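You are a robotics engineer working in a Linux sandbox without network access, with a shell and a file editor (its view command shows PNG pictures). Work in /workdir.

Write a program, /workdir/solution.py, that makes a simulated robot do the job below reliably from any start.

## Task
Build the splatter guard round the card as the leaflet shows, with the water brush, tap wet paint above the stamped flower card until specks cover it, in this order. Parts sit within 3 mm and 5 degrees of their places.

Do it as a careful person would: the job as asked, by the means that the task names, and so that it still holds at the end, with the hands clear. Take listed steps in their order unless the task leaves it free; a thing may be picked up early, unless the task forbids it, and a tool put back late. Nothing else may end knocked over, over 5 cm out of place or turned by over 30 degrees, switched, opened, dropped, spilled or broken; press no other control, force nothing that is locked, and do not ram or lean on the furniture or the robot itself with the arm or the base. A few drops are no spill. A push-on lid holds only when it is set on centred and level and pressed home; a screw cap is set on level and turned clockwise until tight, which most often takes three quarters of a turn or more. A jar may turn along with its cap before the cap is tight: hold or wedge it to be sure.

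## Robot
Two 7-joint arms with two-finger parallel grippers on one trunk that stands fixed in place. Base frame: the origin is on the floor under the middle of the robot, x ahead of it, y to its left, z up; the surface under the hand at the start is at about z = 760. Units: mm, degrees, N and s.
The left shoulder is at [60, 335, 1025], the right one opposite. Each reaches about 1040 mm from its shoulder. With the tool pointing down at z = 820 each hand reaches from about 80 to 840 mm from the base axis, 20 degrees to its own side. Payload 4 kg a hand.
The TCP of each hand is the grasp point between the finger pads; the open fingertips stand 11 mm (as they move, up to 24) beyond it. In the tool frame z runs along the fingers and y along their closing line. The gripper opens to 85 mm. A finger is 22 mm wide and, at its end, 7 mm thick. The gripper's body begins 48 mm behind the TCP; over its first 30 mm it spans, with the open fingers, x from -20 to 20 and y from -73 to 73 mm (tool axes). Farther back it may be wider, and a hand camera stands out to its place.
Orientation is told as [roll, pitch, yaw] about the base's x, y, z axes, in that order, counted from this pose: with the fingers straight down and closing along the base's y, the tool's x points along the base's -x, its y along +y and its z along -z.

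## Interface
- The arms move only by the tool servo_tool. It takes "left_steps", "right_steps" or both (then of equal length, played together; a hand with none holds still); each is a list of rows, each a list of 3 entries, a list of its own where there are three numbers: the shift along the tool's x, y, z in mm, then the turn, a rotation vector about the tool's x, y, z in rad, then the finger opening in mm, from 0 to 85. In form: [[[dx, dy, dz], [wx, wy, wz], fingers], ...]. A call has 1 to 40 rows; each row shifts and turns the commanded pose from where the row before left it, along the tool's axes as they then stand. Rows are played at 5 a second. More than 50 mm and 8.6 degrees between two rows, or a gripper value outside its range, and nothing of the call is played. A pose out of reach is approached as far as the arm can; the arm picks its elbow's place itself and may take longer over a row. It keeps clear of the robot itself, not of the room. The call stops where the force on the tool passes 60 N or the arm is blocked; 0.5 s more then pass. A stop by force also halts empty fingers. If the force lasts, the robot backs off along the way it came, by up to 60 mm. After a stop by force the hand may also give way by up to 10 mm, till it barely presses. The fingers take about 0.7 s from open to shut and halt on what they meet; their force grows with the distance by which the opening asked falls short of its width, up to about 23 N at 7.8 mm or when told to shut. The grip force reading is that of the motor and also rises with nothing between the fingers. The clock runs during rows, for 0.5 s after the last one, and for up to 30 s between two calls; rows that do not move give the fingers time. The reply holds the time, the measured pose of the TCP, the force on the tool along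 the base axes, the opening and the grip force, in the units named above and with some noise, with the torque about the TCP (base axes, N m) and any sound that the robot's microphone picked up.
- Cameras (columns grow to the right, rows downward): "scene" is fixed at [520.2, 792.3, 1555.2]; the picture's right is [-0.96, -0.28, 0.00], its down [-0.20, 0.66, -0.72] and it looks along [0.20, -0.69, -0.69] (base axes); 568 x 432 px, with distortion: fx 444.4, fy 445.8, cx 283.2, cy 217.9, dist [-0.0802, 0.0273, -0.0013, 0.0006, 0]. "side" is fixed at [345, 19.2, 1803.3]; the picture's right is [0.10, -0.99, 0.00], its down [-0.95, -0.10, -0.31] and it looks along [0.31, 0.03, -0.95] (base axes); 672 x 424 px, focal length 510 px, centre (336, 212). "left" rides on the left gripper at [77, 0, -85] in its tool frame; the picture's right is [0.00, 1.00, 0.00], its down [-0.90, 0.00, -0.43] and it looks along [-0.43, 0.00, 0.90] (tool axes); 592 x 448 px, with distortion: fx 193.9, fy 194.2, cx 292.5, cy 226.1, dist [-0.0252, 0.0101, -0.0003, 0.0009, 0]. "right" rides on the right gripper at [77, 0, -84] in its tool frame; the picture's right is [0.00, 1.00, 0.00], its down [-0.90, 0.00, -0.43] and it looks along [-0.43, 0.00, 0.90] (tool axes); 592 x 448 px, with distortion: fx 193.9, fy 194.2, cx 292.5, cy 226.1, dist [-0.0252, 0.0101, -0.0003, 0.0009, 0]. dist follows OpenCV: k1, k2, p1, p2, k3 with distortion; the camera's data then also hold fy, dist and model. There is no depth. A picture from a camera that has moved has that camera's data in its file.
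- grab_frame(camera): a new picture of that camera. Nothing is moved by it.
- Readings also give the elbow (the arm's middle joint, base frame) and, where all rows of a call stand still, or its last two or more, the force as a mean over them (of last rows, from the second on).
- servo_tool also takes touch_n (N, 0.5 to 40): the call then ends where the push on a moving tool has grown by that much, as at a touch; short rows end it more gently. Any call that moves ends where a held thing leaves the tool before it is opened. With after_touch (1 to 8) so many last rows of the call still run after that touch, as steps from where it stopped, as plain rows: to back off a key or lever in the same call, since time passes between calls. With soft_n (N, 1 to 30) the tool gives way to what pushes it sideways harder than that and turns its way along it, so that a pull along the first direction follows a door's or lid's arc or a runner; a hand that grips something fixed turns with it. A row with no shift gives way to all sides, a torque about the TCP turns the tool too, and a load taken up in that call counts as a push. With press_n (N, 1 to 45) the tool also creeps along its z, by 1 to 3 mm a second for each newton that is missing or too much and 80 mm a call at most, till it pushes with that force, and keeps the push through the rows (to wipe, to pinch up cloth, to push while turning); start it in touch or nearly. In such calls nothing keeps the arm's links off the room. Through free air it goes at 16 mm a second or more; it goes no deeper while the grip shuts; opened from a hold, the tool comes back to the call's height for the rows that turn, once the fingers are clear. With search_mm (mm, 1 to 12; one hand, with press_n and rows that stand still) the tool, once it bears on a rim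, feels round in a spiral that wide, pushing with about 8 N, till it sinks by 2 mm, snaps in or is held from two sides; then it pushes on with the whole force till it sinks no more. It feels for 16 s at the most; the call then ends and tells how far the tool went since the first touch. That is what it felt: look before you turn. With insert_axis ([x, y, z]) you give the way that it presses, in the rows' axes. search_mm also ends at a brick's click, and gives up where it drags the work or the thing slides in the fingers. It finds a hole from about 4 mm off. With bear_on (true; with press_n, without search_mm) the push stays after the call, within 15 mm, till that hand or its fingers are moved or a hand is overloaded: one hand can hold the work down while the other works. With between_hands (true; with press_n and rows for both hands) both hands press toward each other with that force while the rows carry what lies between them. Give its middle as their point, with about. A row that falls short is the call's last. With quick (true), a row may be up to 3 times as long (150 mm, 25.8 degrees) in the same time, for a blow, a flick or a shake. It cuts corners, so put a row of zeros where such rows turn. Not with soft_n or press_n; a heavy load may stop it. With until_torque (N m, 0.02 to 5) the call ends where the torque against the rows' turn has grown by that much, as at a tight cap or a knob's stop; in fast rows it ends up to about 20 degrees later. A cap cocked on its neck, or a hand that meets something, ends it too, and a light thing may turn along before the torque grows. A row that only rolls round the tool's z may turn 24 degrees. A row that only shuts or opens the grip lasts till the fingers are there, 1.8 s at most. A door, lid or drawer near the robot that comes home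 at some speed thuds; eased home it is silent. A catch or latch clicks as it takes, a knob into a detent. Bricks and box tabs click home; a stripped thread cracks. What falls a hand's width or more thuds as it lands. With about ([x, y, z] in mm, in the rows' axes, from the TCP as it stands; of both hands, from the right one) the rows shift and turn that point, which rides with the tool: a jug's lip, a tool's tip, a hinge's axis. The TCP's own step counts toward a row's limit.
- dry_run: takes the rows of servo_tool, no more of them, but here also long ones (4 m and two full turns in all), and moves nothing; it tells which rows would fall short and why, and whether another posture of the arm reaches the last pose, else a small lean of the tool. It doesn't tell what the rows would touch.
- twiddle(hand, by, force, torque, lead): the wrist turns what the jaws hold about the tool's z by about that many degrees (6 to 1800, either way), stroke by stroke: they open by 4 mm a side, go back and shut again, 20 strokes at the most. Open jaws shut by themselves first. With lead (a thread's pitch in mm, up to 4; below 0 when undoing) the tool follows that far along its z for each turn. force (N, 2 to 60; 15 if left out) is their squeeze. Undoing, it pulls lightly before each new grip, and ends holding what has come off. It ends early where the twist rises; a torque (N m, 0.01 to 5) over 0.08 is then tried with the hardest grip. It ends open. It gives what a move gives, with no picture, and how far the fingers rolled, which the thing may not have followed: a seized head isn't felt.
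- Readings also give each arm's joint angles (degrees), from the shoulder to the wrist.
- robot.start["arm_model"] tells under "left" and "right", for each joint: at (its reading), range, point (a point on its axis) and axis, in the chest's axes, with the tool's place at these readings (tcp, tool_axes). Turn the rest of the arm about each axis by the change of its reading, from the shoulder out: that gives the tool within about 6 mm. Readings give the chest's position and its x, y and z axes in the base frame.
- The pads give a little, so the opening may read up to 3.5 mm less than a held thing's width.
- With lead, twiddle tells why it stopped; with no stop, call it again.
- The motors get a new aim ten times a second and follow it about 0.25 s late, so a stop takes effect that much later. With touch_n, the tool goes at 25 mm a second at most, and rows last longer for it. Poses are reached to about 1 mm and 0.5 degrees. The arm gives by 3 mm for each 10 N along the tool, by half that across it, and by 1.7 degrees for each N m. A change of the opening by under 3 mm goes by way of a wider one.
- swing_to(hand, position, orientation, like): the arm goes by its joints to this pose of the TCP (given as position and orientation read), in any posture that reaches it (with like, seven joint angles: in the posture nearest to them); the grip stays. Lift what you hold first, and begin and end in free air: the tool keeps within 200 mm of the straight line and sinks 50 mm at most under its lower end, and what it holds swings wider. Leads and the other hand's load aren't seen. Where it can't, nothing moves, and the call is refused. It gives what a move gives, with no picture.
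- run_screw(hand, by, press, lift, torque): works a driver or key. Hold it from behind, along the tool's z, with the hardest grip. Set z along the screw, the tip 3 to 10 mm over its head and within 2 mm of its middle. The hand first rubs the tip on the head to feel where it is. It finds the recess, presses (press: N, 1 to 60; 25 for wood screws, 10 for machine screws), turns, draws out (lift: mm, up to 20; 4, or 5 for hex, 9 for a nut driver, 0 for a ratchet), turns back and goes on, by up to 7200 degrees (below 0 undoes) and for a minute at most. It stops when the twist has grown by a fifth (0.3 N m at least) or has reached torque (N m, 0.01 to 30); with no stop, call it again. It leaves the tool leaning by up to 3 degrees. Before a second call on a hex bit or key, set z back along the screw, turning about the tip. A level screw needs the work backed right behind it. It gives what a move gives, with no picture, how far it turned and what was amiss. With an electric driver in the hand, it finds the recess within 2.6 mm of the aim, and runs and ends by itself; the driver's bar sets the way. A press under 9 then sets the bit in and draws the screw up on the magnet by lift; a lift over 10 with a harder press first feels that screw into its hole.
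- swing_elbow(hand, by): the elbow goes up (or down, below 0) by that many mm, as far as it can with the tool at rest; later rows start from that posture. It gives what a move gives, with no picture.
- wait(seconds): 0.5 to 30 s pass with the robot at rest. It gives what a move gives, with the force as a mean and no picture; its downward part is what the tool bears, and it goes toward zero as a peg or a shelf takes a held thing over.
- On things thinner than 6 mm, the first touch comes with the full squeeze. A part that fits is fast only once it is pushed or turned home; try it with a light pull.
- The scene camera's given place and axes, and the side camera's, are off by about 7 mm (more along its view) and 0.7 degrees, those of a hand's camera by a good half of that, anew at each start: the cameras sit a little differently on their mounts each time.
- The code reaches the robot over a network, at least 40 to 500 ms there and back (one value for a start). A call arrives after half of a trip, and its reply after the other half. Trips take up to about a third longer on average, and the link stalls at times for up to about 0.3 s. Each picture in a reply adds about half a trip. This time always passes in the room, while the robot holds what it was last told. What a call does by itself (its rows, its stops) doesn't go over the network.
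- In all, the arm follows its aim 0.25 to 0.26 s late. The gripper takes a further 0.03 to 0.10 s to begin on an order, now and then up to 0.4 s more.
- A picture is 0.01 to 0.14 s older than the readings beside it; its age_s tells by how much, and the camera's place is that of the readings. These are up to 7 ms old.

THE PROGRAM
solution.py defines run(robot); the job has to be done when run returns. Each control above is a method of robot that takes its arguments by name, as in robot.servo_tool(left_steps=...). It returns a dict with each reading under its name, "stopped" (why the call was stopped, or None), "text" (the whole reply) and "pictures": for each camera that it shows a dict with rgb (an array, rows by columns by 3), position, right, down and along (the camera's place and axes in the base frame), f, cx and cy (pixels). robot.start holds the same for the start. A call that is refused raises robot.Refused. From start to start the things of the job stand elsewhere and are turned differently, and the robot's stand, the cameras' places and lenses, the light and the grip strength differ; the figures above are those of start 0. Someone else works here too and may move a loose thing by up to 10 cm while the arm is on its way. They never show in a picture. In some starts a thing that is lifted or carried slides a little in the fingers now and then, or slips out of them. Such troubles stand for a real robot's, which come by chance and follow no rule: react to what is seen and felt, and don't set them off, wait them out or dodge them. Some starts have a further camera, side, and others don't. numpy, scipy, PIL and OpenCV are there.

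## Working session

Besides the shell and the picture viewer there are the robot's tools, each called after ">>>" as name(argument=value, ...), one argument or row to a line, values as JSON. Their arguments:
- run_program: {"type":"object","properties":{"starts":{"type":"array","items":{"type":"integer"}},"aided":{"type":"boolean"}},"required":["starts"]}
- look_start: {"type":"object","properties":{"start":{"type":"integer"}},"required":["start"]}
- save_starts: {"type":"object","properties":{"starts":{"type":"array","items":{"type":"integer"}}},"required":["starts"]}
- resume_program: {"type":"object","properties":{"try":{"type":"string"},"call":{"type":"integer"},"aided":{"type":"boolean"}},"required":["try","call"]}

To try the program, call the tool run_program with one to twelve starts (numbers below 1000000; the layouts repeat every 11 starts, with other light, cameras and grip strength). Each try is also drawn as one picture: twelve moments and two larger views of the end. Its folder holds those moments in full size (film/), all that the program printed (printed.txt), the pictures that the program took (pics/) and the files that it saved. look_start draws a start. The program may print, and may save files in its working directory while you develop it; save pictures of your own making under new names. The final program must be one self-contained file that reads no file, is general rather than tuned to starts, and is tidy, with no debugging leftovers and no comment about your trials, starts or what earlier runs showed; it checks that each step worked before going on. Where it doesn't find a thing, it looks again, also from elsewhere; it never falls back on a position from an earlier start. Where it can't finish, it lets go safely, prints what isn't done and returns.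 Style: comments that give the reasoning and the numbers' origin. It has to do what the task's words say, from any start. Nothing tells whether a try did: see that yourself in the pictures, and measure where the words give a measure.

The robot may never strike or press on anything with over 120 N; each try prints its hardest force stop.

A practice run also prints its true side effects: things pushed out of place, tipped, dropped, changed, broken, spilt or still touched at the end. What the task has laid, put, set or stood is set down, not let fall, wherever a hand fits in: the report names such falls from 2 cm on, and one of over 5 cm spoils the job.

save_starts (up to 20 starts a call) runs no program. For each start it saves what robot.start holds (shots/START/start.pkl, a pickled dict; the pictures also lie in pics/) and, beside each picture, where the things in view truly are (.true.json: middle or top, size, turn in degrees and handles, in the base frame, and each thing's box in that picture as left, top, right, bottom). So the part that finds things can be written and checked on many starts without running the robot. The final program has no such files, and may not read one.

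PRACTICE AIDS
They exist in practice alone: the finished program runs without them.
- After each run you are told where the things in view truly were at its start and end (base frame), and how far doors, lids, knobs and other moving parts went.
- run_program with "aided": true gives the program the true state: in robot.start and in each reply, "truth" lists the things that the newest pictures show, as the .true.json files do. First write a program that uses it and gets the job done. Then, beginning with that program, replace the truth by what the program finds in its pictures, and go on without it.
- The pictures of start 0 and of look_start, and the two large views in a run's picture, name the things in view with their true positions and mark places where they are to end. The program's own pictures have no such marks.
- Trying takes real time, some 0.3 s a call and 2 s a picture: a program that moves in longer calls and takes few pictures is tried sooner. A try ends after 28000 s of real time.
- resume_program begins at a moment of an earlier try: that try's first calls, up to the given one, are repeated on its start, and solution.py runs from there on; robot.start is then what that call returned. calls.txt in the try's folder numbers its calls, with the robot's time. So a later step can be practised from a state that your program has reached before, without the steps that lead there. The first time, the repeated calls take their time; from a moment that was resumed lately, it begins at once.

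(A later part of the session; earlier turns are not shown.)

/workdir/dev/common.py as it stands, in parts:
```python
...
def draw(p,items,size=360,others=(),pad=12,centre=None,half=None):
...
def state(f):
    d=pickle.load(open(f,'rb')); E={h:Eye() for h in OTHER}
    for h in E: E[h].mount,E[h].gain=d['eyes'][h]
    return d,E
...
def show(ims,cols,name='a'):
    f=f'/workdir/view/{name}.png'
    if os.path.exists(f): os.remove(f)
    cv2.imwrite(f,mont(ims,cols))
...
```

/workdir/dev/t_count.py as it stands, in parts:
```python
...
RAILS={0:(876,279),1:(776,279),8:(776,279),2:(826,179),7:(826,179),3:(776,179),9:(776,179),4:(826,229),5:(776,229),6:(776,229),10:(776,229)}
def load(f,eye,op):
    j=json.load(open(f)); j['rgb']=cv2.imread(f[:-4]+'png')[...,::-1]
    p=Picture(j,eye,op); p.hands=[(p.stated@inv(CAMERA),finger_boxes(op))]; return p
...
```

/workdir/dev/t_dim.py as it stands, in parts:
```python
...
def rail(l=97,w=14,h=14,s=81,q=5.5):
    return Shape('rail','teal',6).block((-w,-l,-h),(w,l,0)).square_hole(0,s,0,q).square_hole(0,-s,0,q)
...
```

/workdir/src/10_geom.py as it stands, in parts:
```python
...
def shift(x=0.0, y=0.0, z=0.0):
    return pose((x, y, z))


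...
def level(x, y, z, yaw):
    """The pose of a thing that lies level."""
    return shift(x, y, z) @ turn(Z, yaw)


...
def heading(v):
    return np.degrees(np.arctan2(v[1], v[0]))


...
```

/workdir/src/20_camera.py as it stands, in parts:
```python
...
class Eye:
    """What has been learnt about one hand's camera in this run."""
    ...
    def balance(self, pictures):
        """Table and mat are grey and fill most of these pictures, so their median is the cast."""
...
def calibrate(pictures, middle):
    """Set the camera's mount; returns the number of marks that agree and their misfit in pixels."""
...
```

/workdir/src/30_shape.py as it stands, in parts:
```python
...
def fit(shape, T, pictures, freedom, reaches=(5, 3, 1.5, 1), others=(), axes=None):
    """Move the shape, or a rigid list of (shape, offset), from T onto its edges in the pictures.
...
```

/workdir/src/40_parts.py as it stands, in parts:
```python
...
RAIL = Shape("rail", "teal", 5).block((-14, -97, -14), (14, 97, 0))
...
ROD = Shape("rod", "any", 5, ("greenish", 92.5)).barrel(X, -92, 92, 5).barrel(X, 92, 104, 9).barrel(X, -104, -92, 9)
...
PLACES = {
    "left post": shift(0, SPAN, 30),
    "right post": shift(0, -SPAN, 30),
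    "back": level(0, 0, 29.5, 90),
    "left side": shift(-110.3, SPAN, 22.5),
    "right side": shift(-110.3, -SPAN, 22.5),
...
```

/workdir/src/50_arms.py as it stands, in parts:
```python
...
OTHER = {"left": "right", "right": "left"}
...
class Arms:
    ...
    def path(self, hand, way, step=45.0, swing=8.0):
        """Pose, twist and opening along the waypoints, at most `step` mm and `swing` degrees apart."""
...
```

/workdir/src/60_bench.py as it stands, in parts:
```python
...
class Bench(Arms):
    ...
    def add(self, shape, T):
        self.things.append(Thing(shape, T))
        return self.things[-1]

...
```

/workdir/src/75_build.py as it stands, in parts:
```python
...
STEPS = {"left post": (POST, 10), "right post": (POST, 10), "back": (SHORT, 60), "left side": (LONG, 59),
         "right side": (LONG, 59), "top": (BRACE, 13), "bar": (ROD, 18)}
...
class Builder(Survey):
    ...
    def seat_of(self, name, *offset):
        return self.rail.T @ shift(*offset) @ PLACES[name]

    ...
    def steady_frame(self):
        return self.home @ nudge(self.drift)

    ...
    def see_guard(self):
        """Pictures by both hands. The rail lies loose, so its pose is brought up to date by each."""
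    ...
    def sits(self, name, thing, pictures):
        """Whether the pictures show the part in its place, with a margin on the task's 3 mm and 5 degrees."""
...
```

View /workdir/view/a.png

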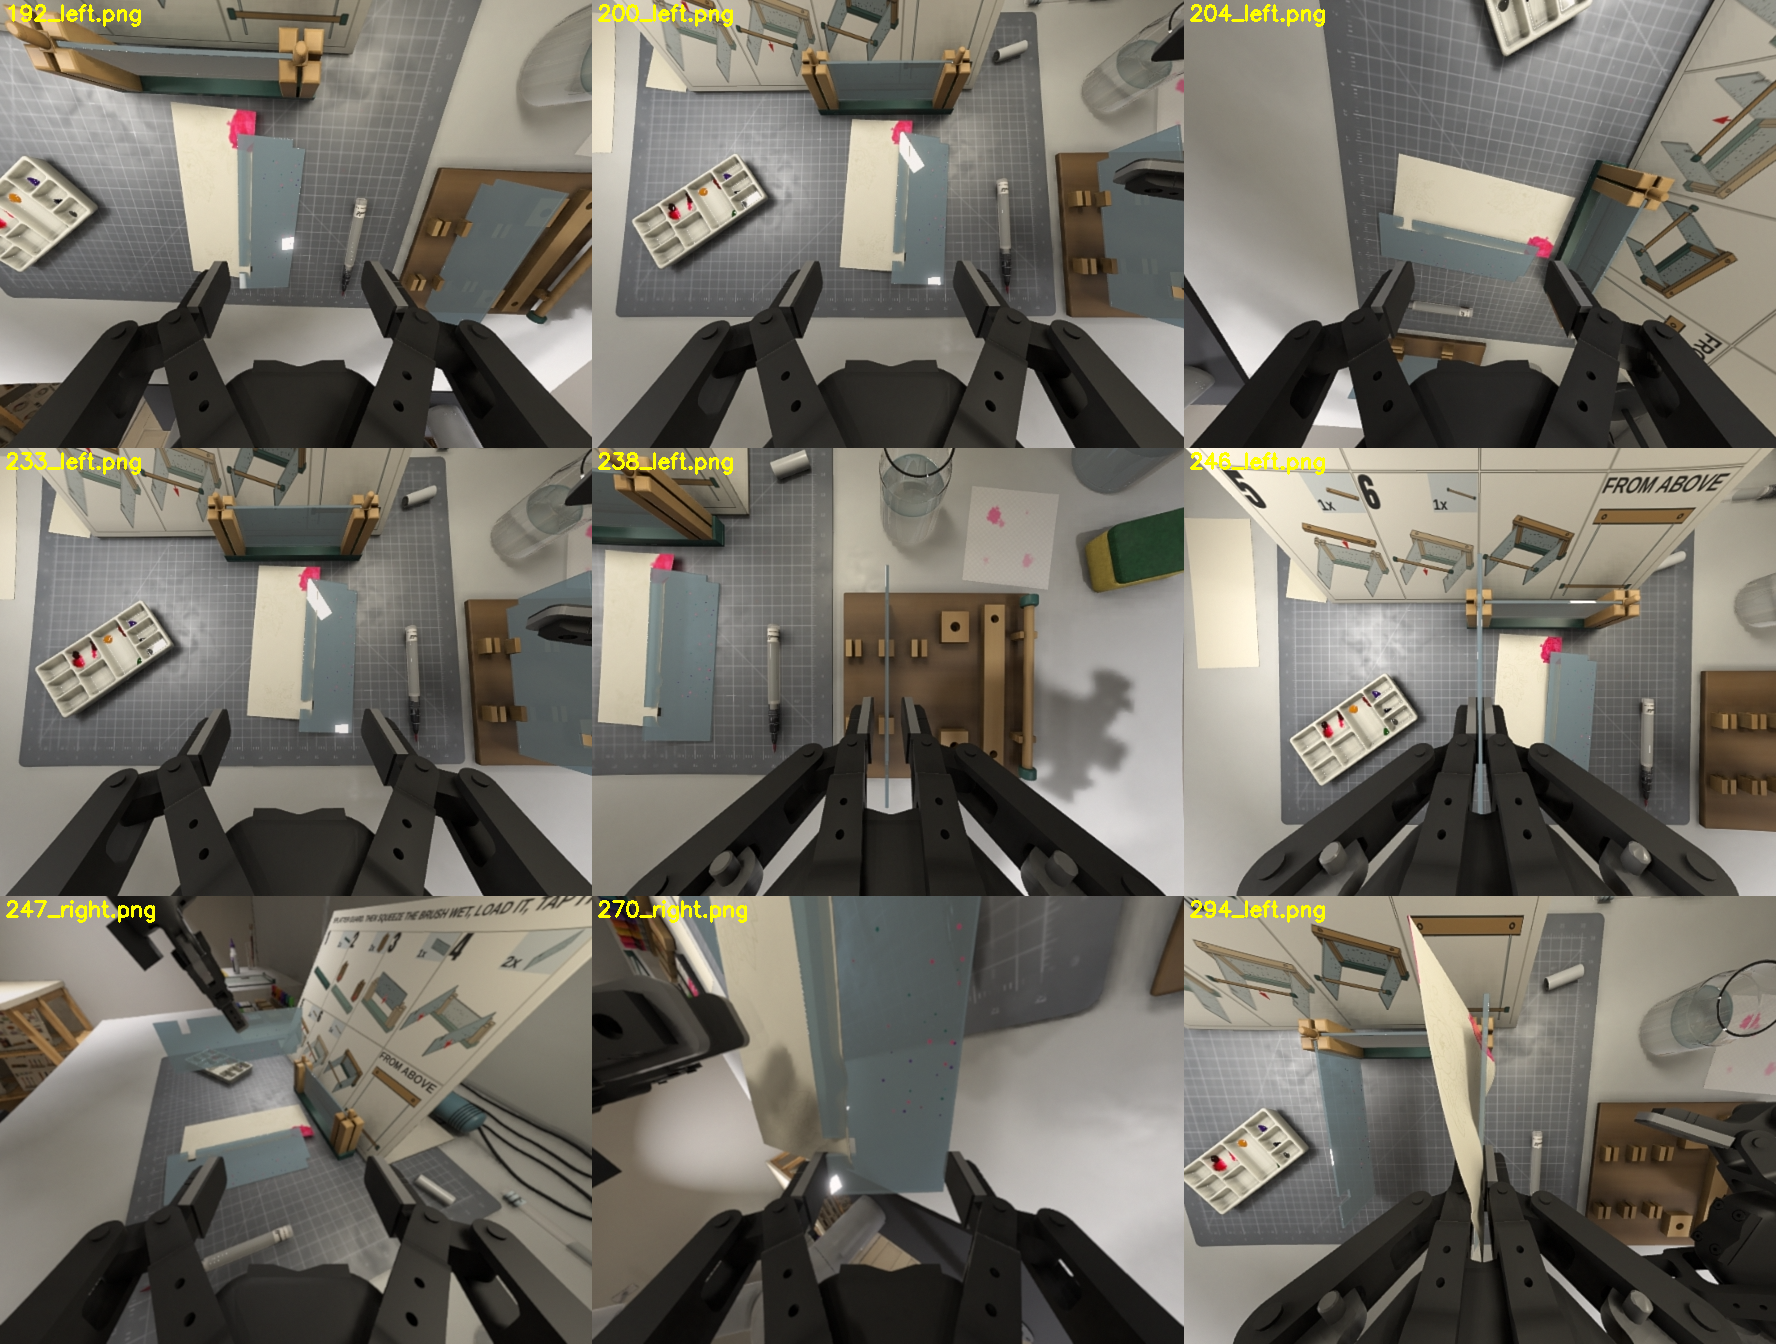

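```bash
cd /workdir && for r in 072 073 077 080 082 083 084 089 090 091; do for d in runs/${r}_start*; do n=$(cat $d/printed.txt $d/log.txt 2>/dev/null | grep -i -c "mishap.*panel left"); if [ $n -gt 0 ]; then echo $d $(cat $d/printed.txt | grep -i mishap | sed 's/Mishap: //' | tr '\n' ' ' | cut -c1-330); fi; done; done; ls -d runs/07[237]_* runs/08[0234]_* runs/089_* runs/09[01]_* | wc -l; cat dev/main_r.py | head -40; cat src/75_build.py | grep -n "#D\|# dev\|log(" | head -20; cat dev/final.py
```

```text
runs/072_start107 the long panel left the left hand. no hand can get at the long panel. the hands were held up: out of reach.
runs/080_start228 the post left the left hand. the short panel left the right hand. the brace left the right hand.
runs/084_start250 the long panel left the left hand. no hand can get at the long panel. the long panel sticks. the long panel sticks. the long panel sticks. the brace is not where it was.
runs/084_start258 the short panel left the right hand.
runs/090_start273 the long panel left the left hand.
runs/090_start276 the long panel left the left hand.
runs/090_start280 the short panel left the right hand.
runs/091_start289 the long panel left the left hand. the card is not where it was. the long panel has shifted, so the grasp is to be chosen anew. the fingers met something on their way to the long panel. the long panel sticks. the card is not where it was.
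108
import traceback
def run(robot):
    global BASE
    j=Painter(Spy(robot))
    try:
        import glob
        restore(j,glob.glob('/workdir/runs/087_start254/left_side_*.state')[0]); BASE=312
        j.card.T=level(647,264.4,763.4,13.4)
        j.back_off(); j.park('left'); j.park('right')
        j.placed['bar']=j.spare('bar'); j.brush.T=shift(20)@j.brush.T
        real=j.clear_away
        def clear_away(t):
            j.brush.T=level(489,271,769.5,115); j.clear_away=real; del j.clear_away; real(t)
        j.clear_away=clear_away
        j.drag_clear(j.brush)
        j.mishaps+=1; j.loads=MOST_LOADS
        j.persist(j.spatter)
        log('=========== RESULT 1',[(n,true_error(j,n)[:3]) for n in STEPS])
    except Exception: log(traceback.format_exc())
70:            log("  guard", as_nudge(inv(self.home) @ T), score)
77:        log("  right sees", as_nudge(inv(T) @ seen)[[0, 1, 2, 5]], score)
84:        log("  drift", self.drift)
106:                log("  peck", x, y, self.offset(name, thing) - [0, 0, depth])
115:        log("  down", self.offset(name, thing))
123:            log("  lined up", self.offset(name, thing, frame))
149:        log("  sits", name, as_nudge(inv(self.seat_of(name)) @ T), score, "TRUE", true_error(self, name))
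156:        log("  off", name, distance, good)
231:            log("card", brief(self.card.T), np.abs(off).max(0))
244:        log("=====", name); save(self, name.replace(" ", "_"))
import glob,re,subprocess
s=''.join(open(f).read().strip('\n')+'\n\n\n' for f in sorted(glob.glob('/workdir/src/[0-9]*.py')))
s='\n'.join(l for l in s.split('\n') if not re.match(r'\s*(log|log_specks|save)\(',l)).strip('\n')+'\n'
assert not re.search(r'(?<![\w.])(log|save|brief|true_\w+|traceback)\(',s)
open('/workdir/solution.py','w').write(s); compile(s,'solution.py','exec'); print(len(s.split('\n')),'lines; widest',max(map(len,s.split('\n'))))
```

```bash
cd /workdir && python3 - <<'E'
import cv2,numpy as np,glob
def crop(n,x0,y0,x1,y1,h=640):
    im=cv2.imread(glob.glob(f'runs/091_start289/pics/{n}_*.png')[0])[y0:y1,x0:x1]
    return cv2.resize(im,None,fx=h/im.shape[0],fy=h/im.shape[0],interpolation=cv2.INTER_CUBIC)
a=np.hstack([crop(192,160,90,320,300),crop(260,100,0,500,448),crop(269,0,0,592,448)])
b=np.hstack([crop(275,0,0,592,448),crop(284,0,0,592,448)])
w=max(a.shape[1],b.shape[1]); pad=lambda i:np.pad(i,((0,0),(0,w-i.shape[1]),(0,0)))
cv2.imwrite('view/a.png',np.vstack([pad(a),pad(b)]))
E
```

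```text
(no output)
```

View /workdir/view/a.png

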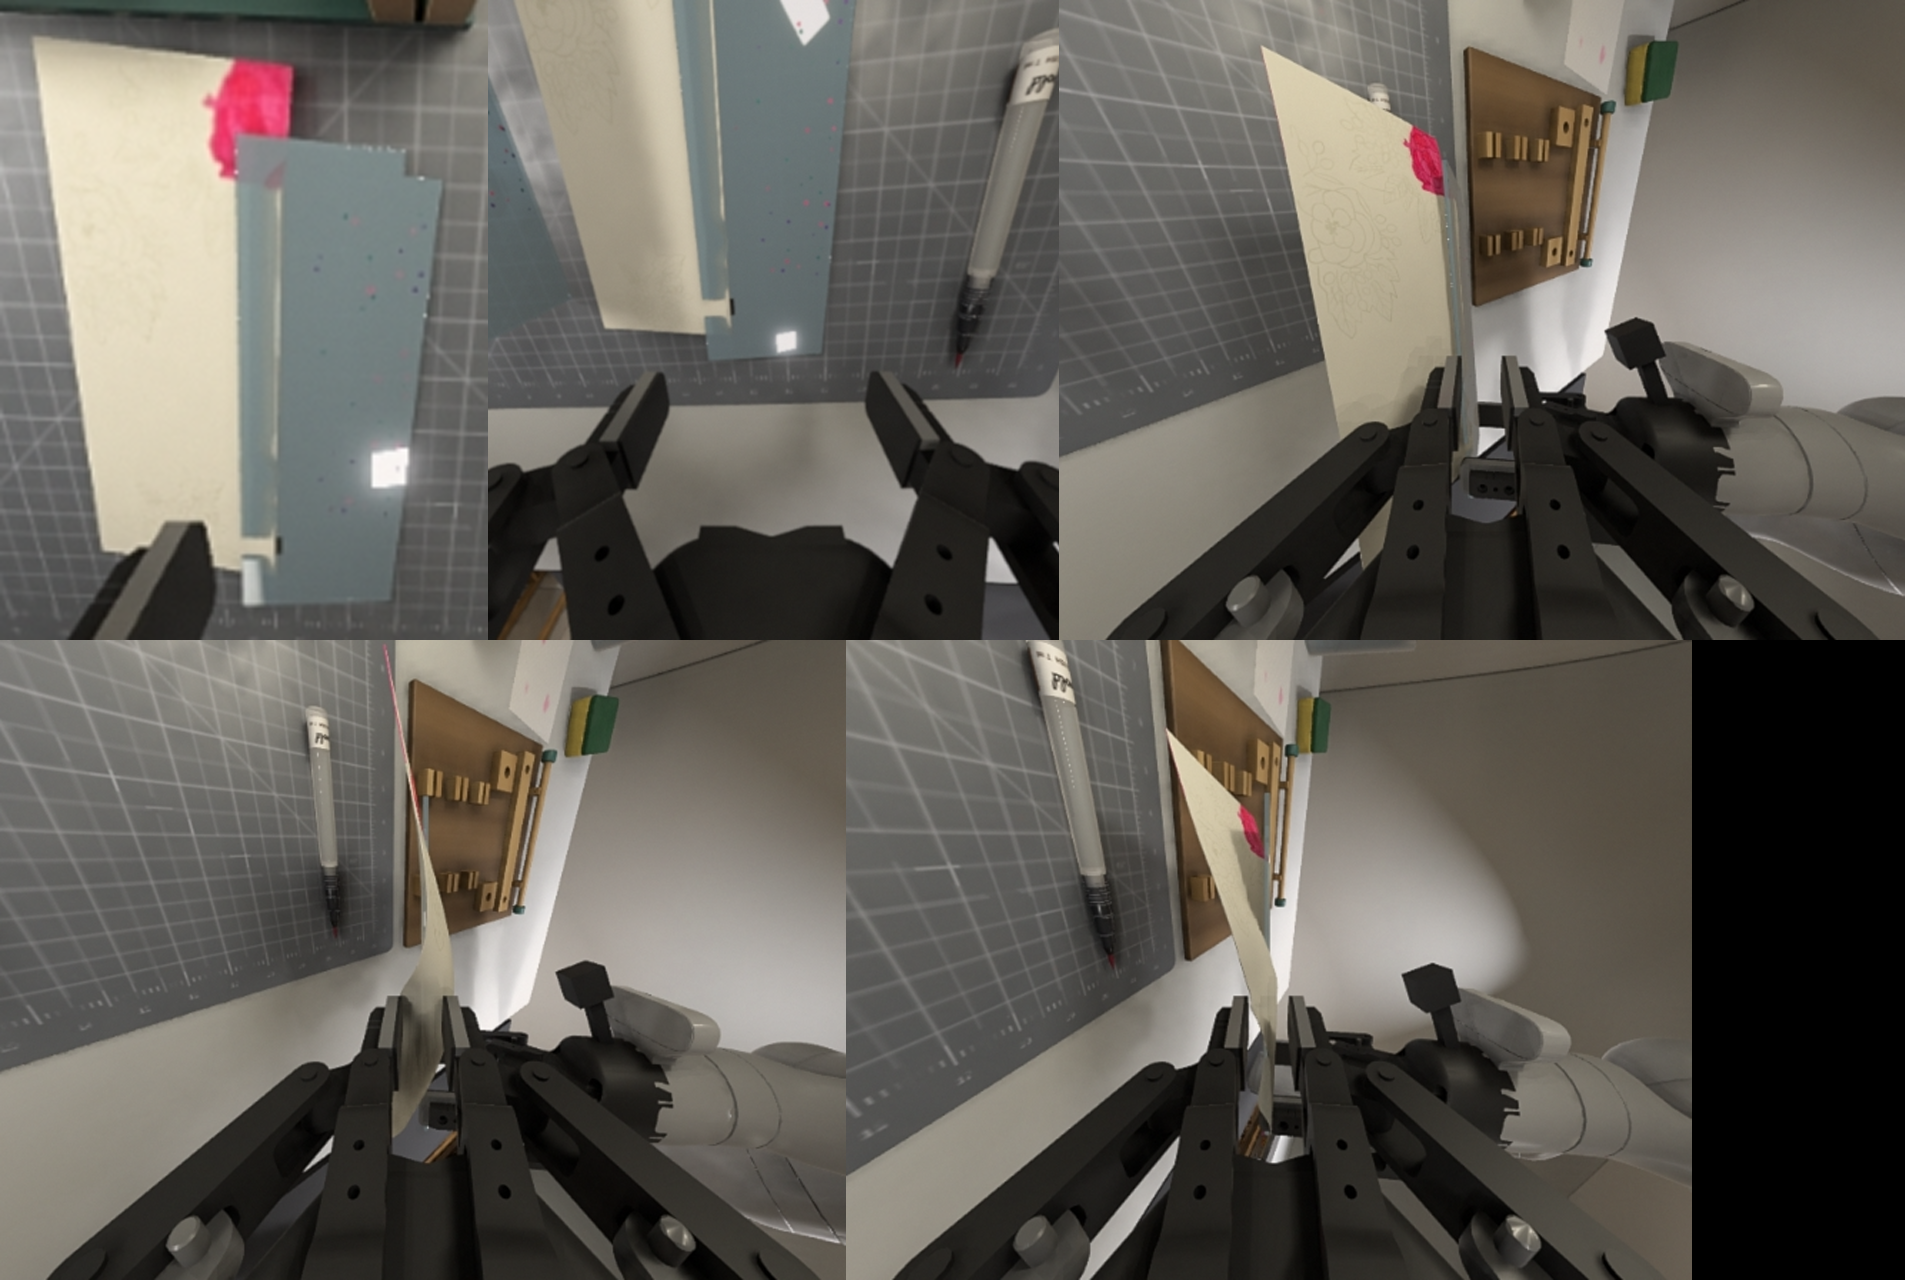

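```bash
cd /workdir && cat > dev/t_end.py <<'E'
# the last check of the guard, replayed from a final build's pictures
__name__='x'
exec(open('/workdir/dev/t_count.py').read())
def true_error(*a): return ''
def eyes(d,rail):
    f=d+'/eyes.state'
    if not os.path.exists(f):
        E={h:Eye() for h in OTHER}
        for h,m in (('left',(-190,80,0)),('right',(-190,-130,0))):
            fs=[g for g in sorted(glob.glob(d+f'/pics/*_{h}.json')) if '/000_' not in g][1:8]
            P=[load(g,E[h],85) for g in fs[::-1]]; E[h].balance(P); calibrate(P,np.add(rail,m))
        pickle.dump(dict(eyes={h:(e.mount,e.gain) for h,e in E.items()}),open(f,'wb'))
    return state(f)[1]
class J(Painter):
    def __init__(s): s.things=[]; s.placed={}; s.corrections=collections.Counter(); s.drift=np.zeros(6); s.board=None
    def watch(s): pass
    def look(s,h): return load(s.files[h],s.E[h],85)
def setup(d):
    s=int(d.split('start')[-1]); R=shift(*RAILS[s%11],777); j=J(); j.E=eyes(d,R[:3,3])
    fs=[g for g in sorted(glob.glob(d+'/pics/*_left.json')) if '/000_' not in g][1:8]
    T=fit(RAIL,R,[load(g,j.E['left'],85) for g in fs],(4,4,.3,.1,.1,3),(6,4,2,1.5,1))[0]
    j.home=level(*T[:2,3],777,heading(T[:3,0])); j.rail=j.add(RAIL,j.home); j.R=R
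    for k in STEPS: j.placed[k]=j.add(STEPS[k][0],j.seat_of(k))
    j.files={h:sorted(glob.glob(d+f'/pics/*_{h}.json'))[-1] for h in OTHER}
    return j
if 'MAIN' not in globals():
  ims=[]
  for d in sorted(sum((glob.glob(f'/workdir/runs/{a}*') for a in sys.argv[1:]),[])):
    j=setup(d); out=[]; log=lambda *a: out.append(a)
    for k in range(4): out.clear(); P=j.see_guard()
    W=lambda T:np.r_[(T-j.R)[:2,3],heading(T[:3,0])]
    print(d[-3:],'home',W(j.home),'rail',W(j.rail.T),'right',out[1][1],'steady',W(j.steady_frame()),end=' ')
    for k in ('left side','right side','bar'):
        j.sits(k,j.placed[k],P); print(k[:3],(j.placed[k].T-j.R@PLACES[k])[:2,3].round(1),round(out[-1][2],1),end=' ')
    print(flush=True)
    ims+=[draw(p,[(ROD,j.placed['bar'].T),(RAIL,j.rail.T)],900) for p in P]
  show(ims[:4],2)
E
timeout 500 python3 dev/t_end.py 091_start290 091_start291
```

```text
290 home [-0.05 -0.73  0.13] rail [ 0.26 -0.63  1.01] right [0.33 0.71 0.59 0.12] steady [ 0.3  -0.38  1.  ] lef [-1.  -1.5] 0.9 rig [ 1.2 -1.5] 1.3 bar [ 0.6 -3.3] 0.8 
291 home [ 0.3  -0.27  0.15] rail [ 1.87  0.06 -0.93] right [0.28 1.08 0.91 0.27] steady [ 1.81  0.38 -0.71] lef [1.8 1.3] 1.4 rig [-0.1  1.5] 1.1 bar [1.5 5.5] 2.9 
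```

View /workdir/view/a.png

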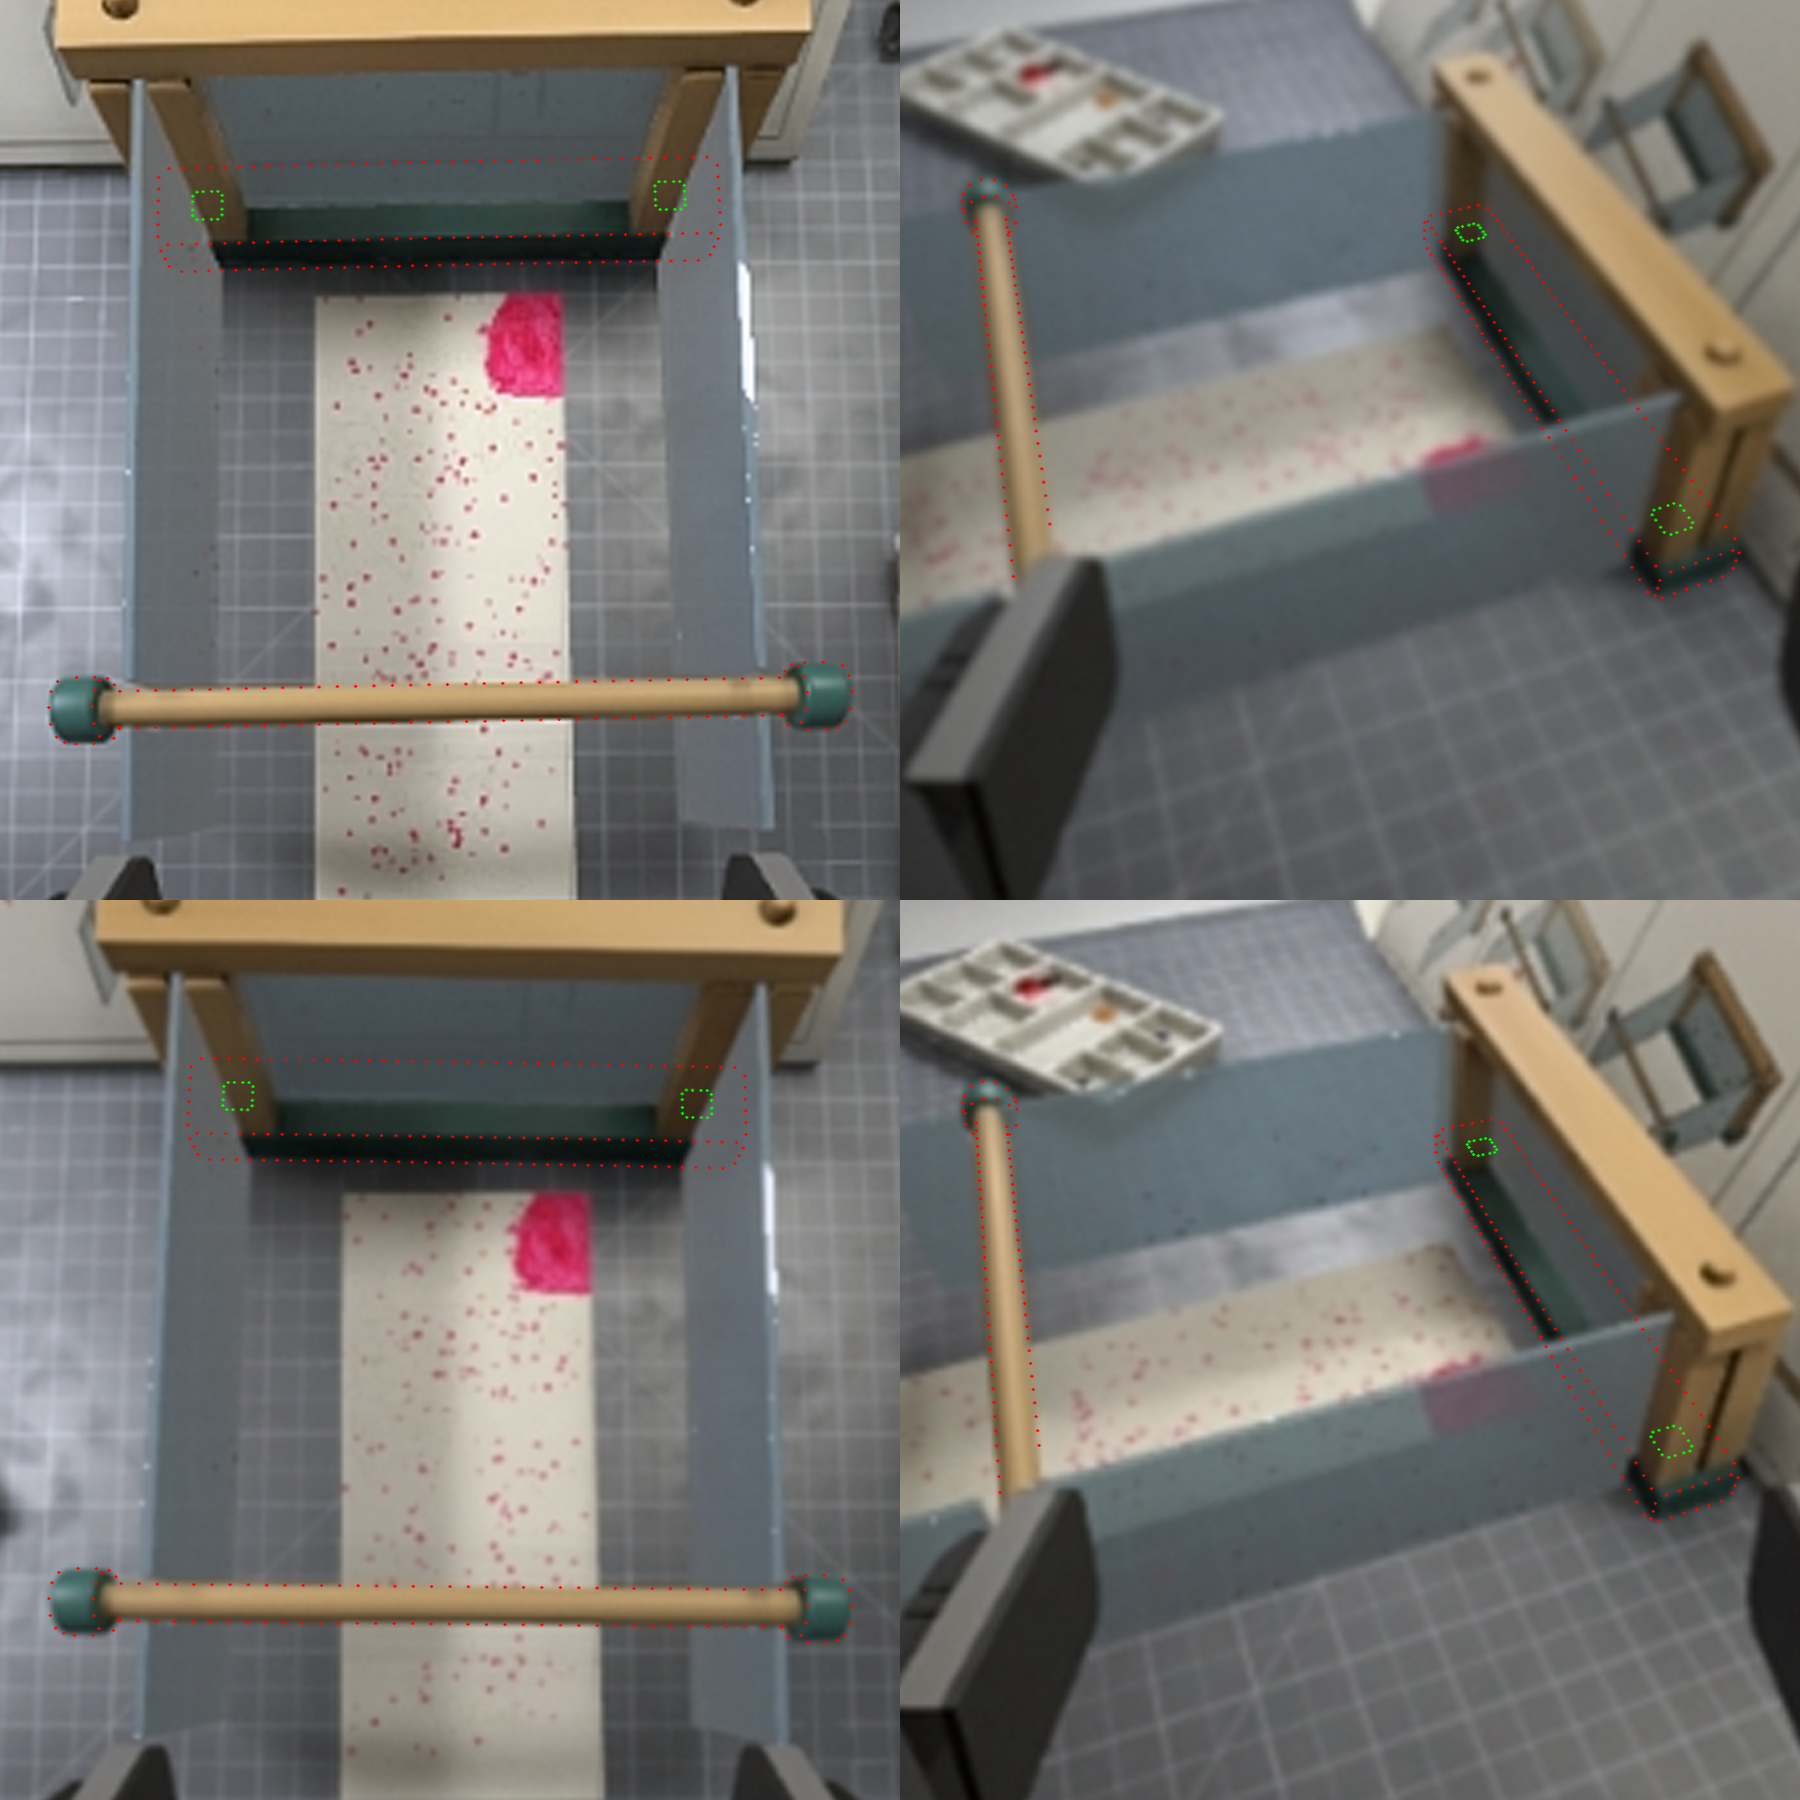

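```bash
cd /workdir && cmp solution.py old/final_089.py && diff -r src old/src_089 && echo same && wc -l src/* solution.py && ls dev
```

```text
same
   132 src/10_geom.py
   303 src/20_camera.py
   206 src/30_shape.py
    89 src/35_search.py
    99 src/40_parts.py
    36 src/45_rests.py
   178 src/50_arms.py
    91 src/55_grasps.py
   475 src/60_bench.py
   215 src/70_survey.py
   260 src/75_build.py
   231 src/80_paint.py
    16 src/90_run.py
  2303 solution.py
  4634 total
base0.py
br.py
cam0.py
card.py
cards.py
collect.py
common.py
devkit.py
ed.py
final.py
final_cards.py
job_a.py
l.sh
lab.py
last_cards.py
lib1.py
lint.py
m.sh
main_a.py
main_b.py
main_c.py
main_d.py
main_f.py
main_g.py
main_h.py
main_r.py
main_s.py
main_t.py
main_u.py
main_x.py
mk.sh
mont.py
mot1.py
pics.py
t1.py
t_abs.py
t_aim.py
t_b2.py
t_blot.py
t_br.py
t_brush.py
t_c2.py
t_cal.py
t_cal2.py
t_cal3.py
t_card.py
t_card2.py
t_col.py
t_count.py
t_creep.py
t_dim.py
t_dim2.py
t_dry.py
t_end.py
t_ends.py
t_find.py
t_gerr.py
t_knob.py
t_len.py
t_len2.py
t_lie.py
t_lie2.py
t_lost.py
t_noz.py
t_noz2.py
t_p2.py
t_pal.py
t_pen.py
t_pinch.py
t_plan.py
t_rail.py
t_replay.py
t_rod.py
t_sits.py
t_sits2.py
t_spot.py
t_spot2.py
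t_spray.py
t_yaw.py
t_z.py
taps.py
tl.py
track.py
truths.py
tuft.py
v.py
vp.py
```

```bash
cd /workdir && cat src/75_build.py
```

```text
# ---------------------------------------------------------------- building the guard

# For each place: the part, and how far above its seat it first meets the guard.
STEPS = {"left post": (POST, 10), "right post": (POST, 10), "back": (SHORT, 60), "left side": (LONG, 59),
         "right side": (LONG, 59), "top": (BRACE, 13), "bar": (ROD, 18)}
# The joints take a part within about 1 mm, so misses are tried again on a 1 mm grid.
PECKS = [[(0, 0), (0, 0), (0, 1), (0, -1)], [(0, 0), (-1, 0), (1, 0), (-1, 1), (1, -1), (1, 1), (-1, -1)],
         [(0, 0), (2, 0), (-2, 0), (0, 2), (0, -2)]]
LIES_ON = {"bar": (LONG,), "top": (POST, SHORT, LONG)}
TONGUE = shift(104)     # a side panel's end in the post's groove; it can swing round that


def error(name, T):
    """How far a part at T, in the rail's frame, is off its place: mm and degrees."""
    shape = STEPS[name][0]
    twins = {POST: [turn(Z, a) for a in range(0, 360, 90)], LONG: [FLAT]}.get(shape, FLIPS)
    distance, turned = min((apart(PLACES[name], T @ twin) for twin in twins), key=sum)
    return distance, 90 - abs(angle(T[:3, 0], Y) - 90) if shape is ROD else turned


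class Builder(Survey):
    """The left hand sets the parts in; the right one hands them over and looks on from the side."""

    def __init__(self, robot):
        super().__init__(robot)
        self.placed = {}
        self.corrections = collections.Counter()
        self.checked = 0        # the count of mishaps when the guard was last looked over
        self.drift = np.zeros(6)        # how far the rail has come from its first pose, by all looks together

    def seat_of(self, name, *offset):
        return self.rail.T @ shift(*offset) @ PLACES[name]

    def offset(self, name, thing, frame=None):
        return apply(inv(self.rail.T if frame is None else frame), self.where(thing)[:3, 3]) - PLACES[name][:3, 3]

    def steady_frame(self):
        return self.home @ nudge(self.drift)

    def follow_rail(self, poses, doubt):
        """Average in the poses that the cameras see; follow a jump as far as all agree on it, but for `doubt` mm."""
        seen = np.array([as_nudge(inv(self.home) @ T) for T in poses])
        play = doubt * np.array([1, 1, 1, 0.3, 0.3, 0.3])       # 0.3 degrees make 1 mm at the rod
        self.drift = np.clip(self.drift + 0.15 * (seen - self.drift).sum(0), seen.min(0) - play, seen.max(0) + play)

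    def watch(self):
        """Bring the right camera to the guard's right side."""
        target = apply(self.rail.T, (-70, -50, 50))
        views = [viewing(target, far, tilt, toward, toward)
                 for far, tilt, toward in itertools.product((270, 330), (70, 55), (70, 55, 40))]
        T = self.standpoint("right", views, 85, 30)
        if T is not None and max(apart(T, self.aim["right"])) > 10:
            self.travel("right", T, 85)

    def see_guard(self):
        """Pictures by both hands. The rail lies loose, so its pose is brought up to date by each."""
        self.watch()
        pictures = [self.look(hand) for hand in OTHER]
        firm = {name: thing for name, thing in self.placed.items() if thing.shape not in (LONG, ROD)}
        frame = [(RAIL, np.eye(4))] + [(thing.shape, PLACES[name]) for name, thing in firm.items()]
        screens = self.screens(self.rail, *firm.values())
        known, freedom = self.rail.T, (2, 2, 0.05, 0.02, 0.02, 1)
        if fit(frame, known, pictures, freedom, (3, 1.5, 1), screens)[1] < 0.5:
            pushed = [known @ shift(x, y) for x, y in itertools.product(range(-32, 33, 8), repeat=2)]
            known = refit(frame, known, pushed, pictures, freedom, screens)[0]
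        for picture in pictures:
            T, score = fit(frame, known, [picture], freedom, (3, 1.5, 1), screens)
            log("  guard", as_nudge(inv(self.home) @ T), score)
            if score > 0.35:
                break
        else:
            self.rail.lost = not self.placed
            raise Trouble("the guard is not as it was")
        seen, score = fit(frame, T, pictures[1:], (1, 1, 1, 0.05, 0.05, 1), (3, 1.5, 1), screens)
        log("  right sees", as_nudge(inv(T) @ seen)[[0, 1, 2, 5]], score)
        if score > 0.35:        # between them the two cameras are off by up to 1 mm; let the right one agree
            pictures[1].stated = shift(*(T - seen)[:3, 3]) @ pictures[1].stated
            self.follow_rail([T, shift(z=(T - seen)[2, 3]) @ seen], 0.4)
        else:       # the left camera alone, with the guard at the edge of its picture
            self.follow_rail([T], 3)
            T = self.steady_frame()
        log("  drift", self.drift)
        for thing in self.placed.values():
            thing.T = T @ inv(self.rail.T) @ thing.T
        self.rail.T = T
        return pictures

    def enter(self, name, thing):
        """Peck lightly at the joint until the part sinks in: 6 N sideways would slide the whole mat."""
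        depth = STEPS[name][1]
        # A side panel passes the rail with no play, so it goes down 2.5 farther out.
        out = 2.5 if thing.shape is LONG else 0
        newtons = 6 if thing.shape in (POST, SHORT) else 4      # these two fit closely and rub
        for pecks in PECKS:
            self.inspect(thing, self.see_guard())
            for x, y in pecks:
                hover = self.seat_of(name, x - out, y, depth + 3) @ inv(thing.T)
                above = self.offset(name, thing)[2] - depth - 3
                if above > 5:       # the first way down, which leads the back panel between the pins
                    hover = shift(z=above * (thing.shape is SHORT)) @ hover
                self.move("left", hover, HOLD, step=6)
                self.touch("left", (0, 0, depth - 7 - self.offset(name, thing)[2]), newtons)
                self.check_holds()
                log("  peck", x, y, self.offset(name, thing) - [0, 0, depth])
                if self.offset(name, thing)[2] < depth - 3.5:
                    return
            self.move("left", shift(z=5) @ self.aim["left"], *REST)
        raise Trouble(f"the {thing.shape.name} does not go in")

    def lower(self, name, thing, height):
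        self.touch("left", (0, 0, height - self.offset(name, thing)[2]), 5, 12)
        self.check_holds()
        log("  down", self.offset(name, thing))
        if self.offset(name, thing)[2] > max(height, 0) + 3:
            raise Trouble(f"the {thing.shape.name} sticks")

    def line_up(self, name, thing):
        """Correct the part's place just above its seat; a post thereby draws back the loose rail, if it pushed it."""
        frame, height = self.steady_frame(), 0.8
        for _ in range(8):
            log("  lined up", self.offset(name, thing, frame))
            if (np.abs(self.offset(name, thing, frame) - height * Z) < (0.6, 0.6, 1.5)).all():
                break
            self.move("left", frame @ shift(z=height) @ PLACES[name] @ inv(thing.T), *REST, step=3)

    def let_down_back(self, thing):
        """The lower finger is in the back panel's way: open, carry it down on that fingertip, and slide out."""
        T, rail = self.aim["left"], self.rail.T
        tip = (0, -42.5 * np.sign(T[2, 1]), fingertip(85))
        dipped = rail @ turn(Y, 20) @ inv(rail) @ T
        tip_way = apply(rail, [(6, 0, 12), (-15, 0, 12), (-60, 0, 40)])
        way = [shift(*(place - apply(dipped, tip))) @ dipped for place in tip_way]
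        thing.T, thing.hand = self.seat_of("back"), None
        self.move("left", 68, 76, T @ shift(z=4), 85, HOLD, step=4)
        self.move("left", way[0], HOLD, step=6, swing=3)
        self.move("left", way[1], step=5)
        self.move("left", way[2], *REST)

    def sits(self, name, thing, pictures):
        """Whether the pictures show the part in its place, with a margin on the task's 3 mm and 5 degrees."""
        shape, seat, screens = thing.shape, self.seat_of(name), self.screens(thing)
        slid = [seat @ shift(x) for x in range(-18, 19, 6) if shape in (LONG, ROD)]
        swung = [seat @ TONGUE @ turn(Z, a) @ inv(TONGUE) for a in (-7, -3.5, 3.5, 7) if shape is LONG]
        T, score = refit(shape, seat, slid + swung, pictures, (2, 2, 1, 1, 1, 2), screens)
        if slid:        # only their ends tell how far these have slid, so those get a second, wider pull
            T = fit(shape, T, pictures, (4, 4, 1, 1, 1, 2), (6, 4, 3, 1.5, 1), screens)[0]
        log("  sits", name, as_nudge(inv(self.seat_of(name)) @ T), score, "TRUE", true_error(self, name))
        thing.T, thing.lost = T, score < 0.35
        self.find_again(thing)
        distance, turned = error(name, inv(self.steady_frame()) @ thing.T)
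        # The margin shrinks with each correction, as what is left may be the cameras' own error.
        good = distance < 3 - 0.9 * 0.6 ** self.corrections[name] and turned < 4
        self.corrections[name] += not good and distance < 4
        log("  off", name, distance, good)
        return good

    def spare(self, name):
        """The part for a place: the one in hand or already there, else the nearest that gave least trouble."""
        free = [thing for thing in self.things if thing.shape is STEPS[name][0] and thing not in self.placed.values()]
        there = [thing for thing in free if np.linalg.norm(self.offset(name, thing)) < 40]
        return max(free, key=lambda thing: (bool(thing.hand), thing in there, -thing.failures, thing.T[1, 3]))

    def in_joint(self, name, thing):
        """Whether a side panel or the rod has only slid or swung a little, and need not be taken out."""
        distance, turned = error(name, inv(self.rail.T) @ thing.T)
        if thing.shape is LONG:
            distance = apart(self.seat_of(name) @ TONGUE, thing.T @ TONGUE)[0]
        return thing.shape in (LONG, ROD) and not thing.hand and distance < 7 and turned < 12     # the tongue is 8 long

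    def clear_away(self, thing):
        self.placed = {name: part for name, part in self.placed.items() if part is not thing}
        self.fetch(thing, lambda grasp: 0)
        self.put_aside("left")
        self.find_again(thing)

    def drag_clear(self, thing):
        """What has fallen under the rod is lifted out with the rod off."""
        if "bar" not in self.placed or np.linalg.norm(self.offset("bar", thing)[:2]) > 90:
            return super().drag_clear(thing)
        self.clear_away(self.placed["bar"])
        return self.clear_away(thing)

    def set_in(self, name):
        (shape, depth), thing = STEPS[name], self.spare(name)
        thing.failures += 1
        # The hand holds the back panel by its top and bottom edges, and so stops 32 above its seat.
        stop, hover = (32, depth + 18) if shape is SHORT else (0, depth + 12 + SLIDE)
        goal, points = self.seat_of(name, 0, 0, stop), self.obstacles("left", thing, other_hand=False)
        in_joint = self.in_joint(name, thing)

        def cost(grasp):
            T = goal @ grasp.plain
            blocks = shape is ROD and T[1, 2] > 0.5     # leaning to the right, it leaves the other hand no view
            return self.fitness("left", T, grasp, points, hover - stop) + blocks if grasp.final else np.inf

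        self.fetch(thing, cost, lift=not in_joint)
        if self.offset(name, thing)[2] > 6 or not in_joint:
            self.travel("left", self.seat_of(name, 0, 0, hover) @ inv(thing.T))
            self.enter(name, thing)
            self.lower(name, thing, {SHORT: stop, LONG: 4, ROD: 4}.get(shape, -3))
        if shape in (LONG, ROD):
            self.inspect(thing, self.see_guard())
        if shape is SHORT:
            self.let_down_back(thing)
        else:
            self.line_up(name, thing)
            self.release("left")
        if not self.sits(name, thing, self.see_guard()):
            raise Trouble(f"the {shape.name} does not sit right")
        self.placed[name] = thing

    def check_guard(self):
        """Look the whole guard over; parts that have been pushed out of place count as not set in."""
        rod = apply(self.rail.T, (-185, 0, 45))     # in the picture's middle, so that the fingers don't hide its knobs
        views = [viewing(rod, far, tilt) for far in (210, 240) for tilt in (30, 45)]
        self.watch()
        self.travel("left", min(views, key=lambda T: max(strain("left", T), 0.6)), 85)
        pictures = self.see_guard()
        self.placed = {name: thing for name, thing in self.placed.items() if self.sits(name, thing, pictures)}
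        self.confirm(self.card, pictures[:1])
        self.centre_card()
        self.checked = self.mishaps

    def centre_card(self):
        """Something may have pushed the card: draw it back if it is not well within the guard's place."""
        place = self.rail.T @ shift(-133, 0, -13.6)
        for _ in range(3):
            off = apply(inv(place) @ self.card.T, CARD.edges[:, :3])
            log("card", brief(self.card.T), np.abs(off).max(0))
            if (np.abs(off[:, :2]) < (128, 68)).all():
                return
            goal = place @ turn(Z, 180 * (place[:3, 0] @ self.card.T[:3, 0] < 0))
            self.drag(self.card, [goal @ inv(self.card.T)], 60)
            self.find_again(self.card)
        raise Trouble("the card does not lie within the guard")

    def next_part(self):
        # The card and the side panels lie loose, so a mishap may have shifted them.
        if self.checked < self.mishaps and len(self.placed) > 2 and not any(map(self.load, OTHER)):
            self.check_guard()
        name = next(name for name in STEPS if name not in self.placed)
        log("=====", name); save(self, name.replace(" ", "_"))
        # A part that has to go in from above again would lever off what lies on it.
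        for upper, shapes in LIES_ON.items():
            thing = next(thing for thing in self.things if thing.shape is STEPS[upper][0])
            in_the_way = STEPS[name][0] in shapes and (thing.hand or np.linalg.norm(self.offset(upper, thing)) < 40)
            if in_the_way and not self.in_joint(name, self.spare(name)):
                return self.clear_away(thing)
        return self.set_in(name)

    def build(self):
        for _ in range(5):
            while len(self.placed) < len(STEPS):
                self.persist(self.next_part)
            self.persist(self.check_guard)
            if len(self.placed) == len(STEPS):
                return
        raise Trouble("the guard's parts do not stay in their places")
```

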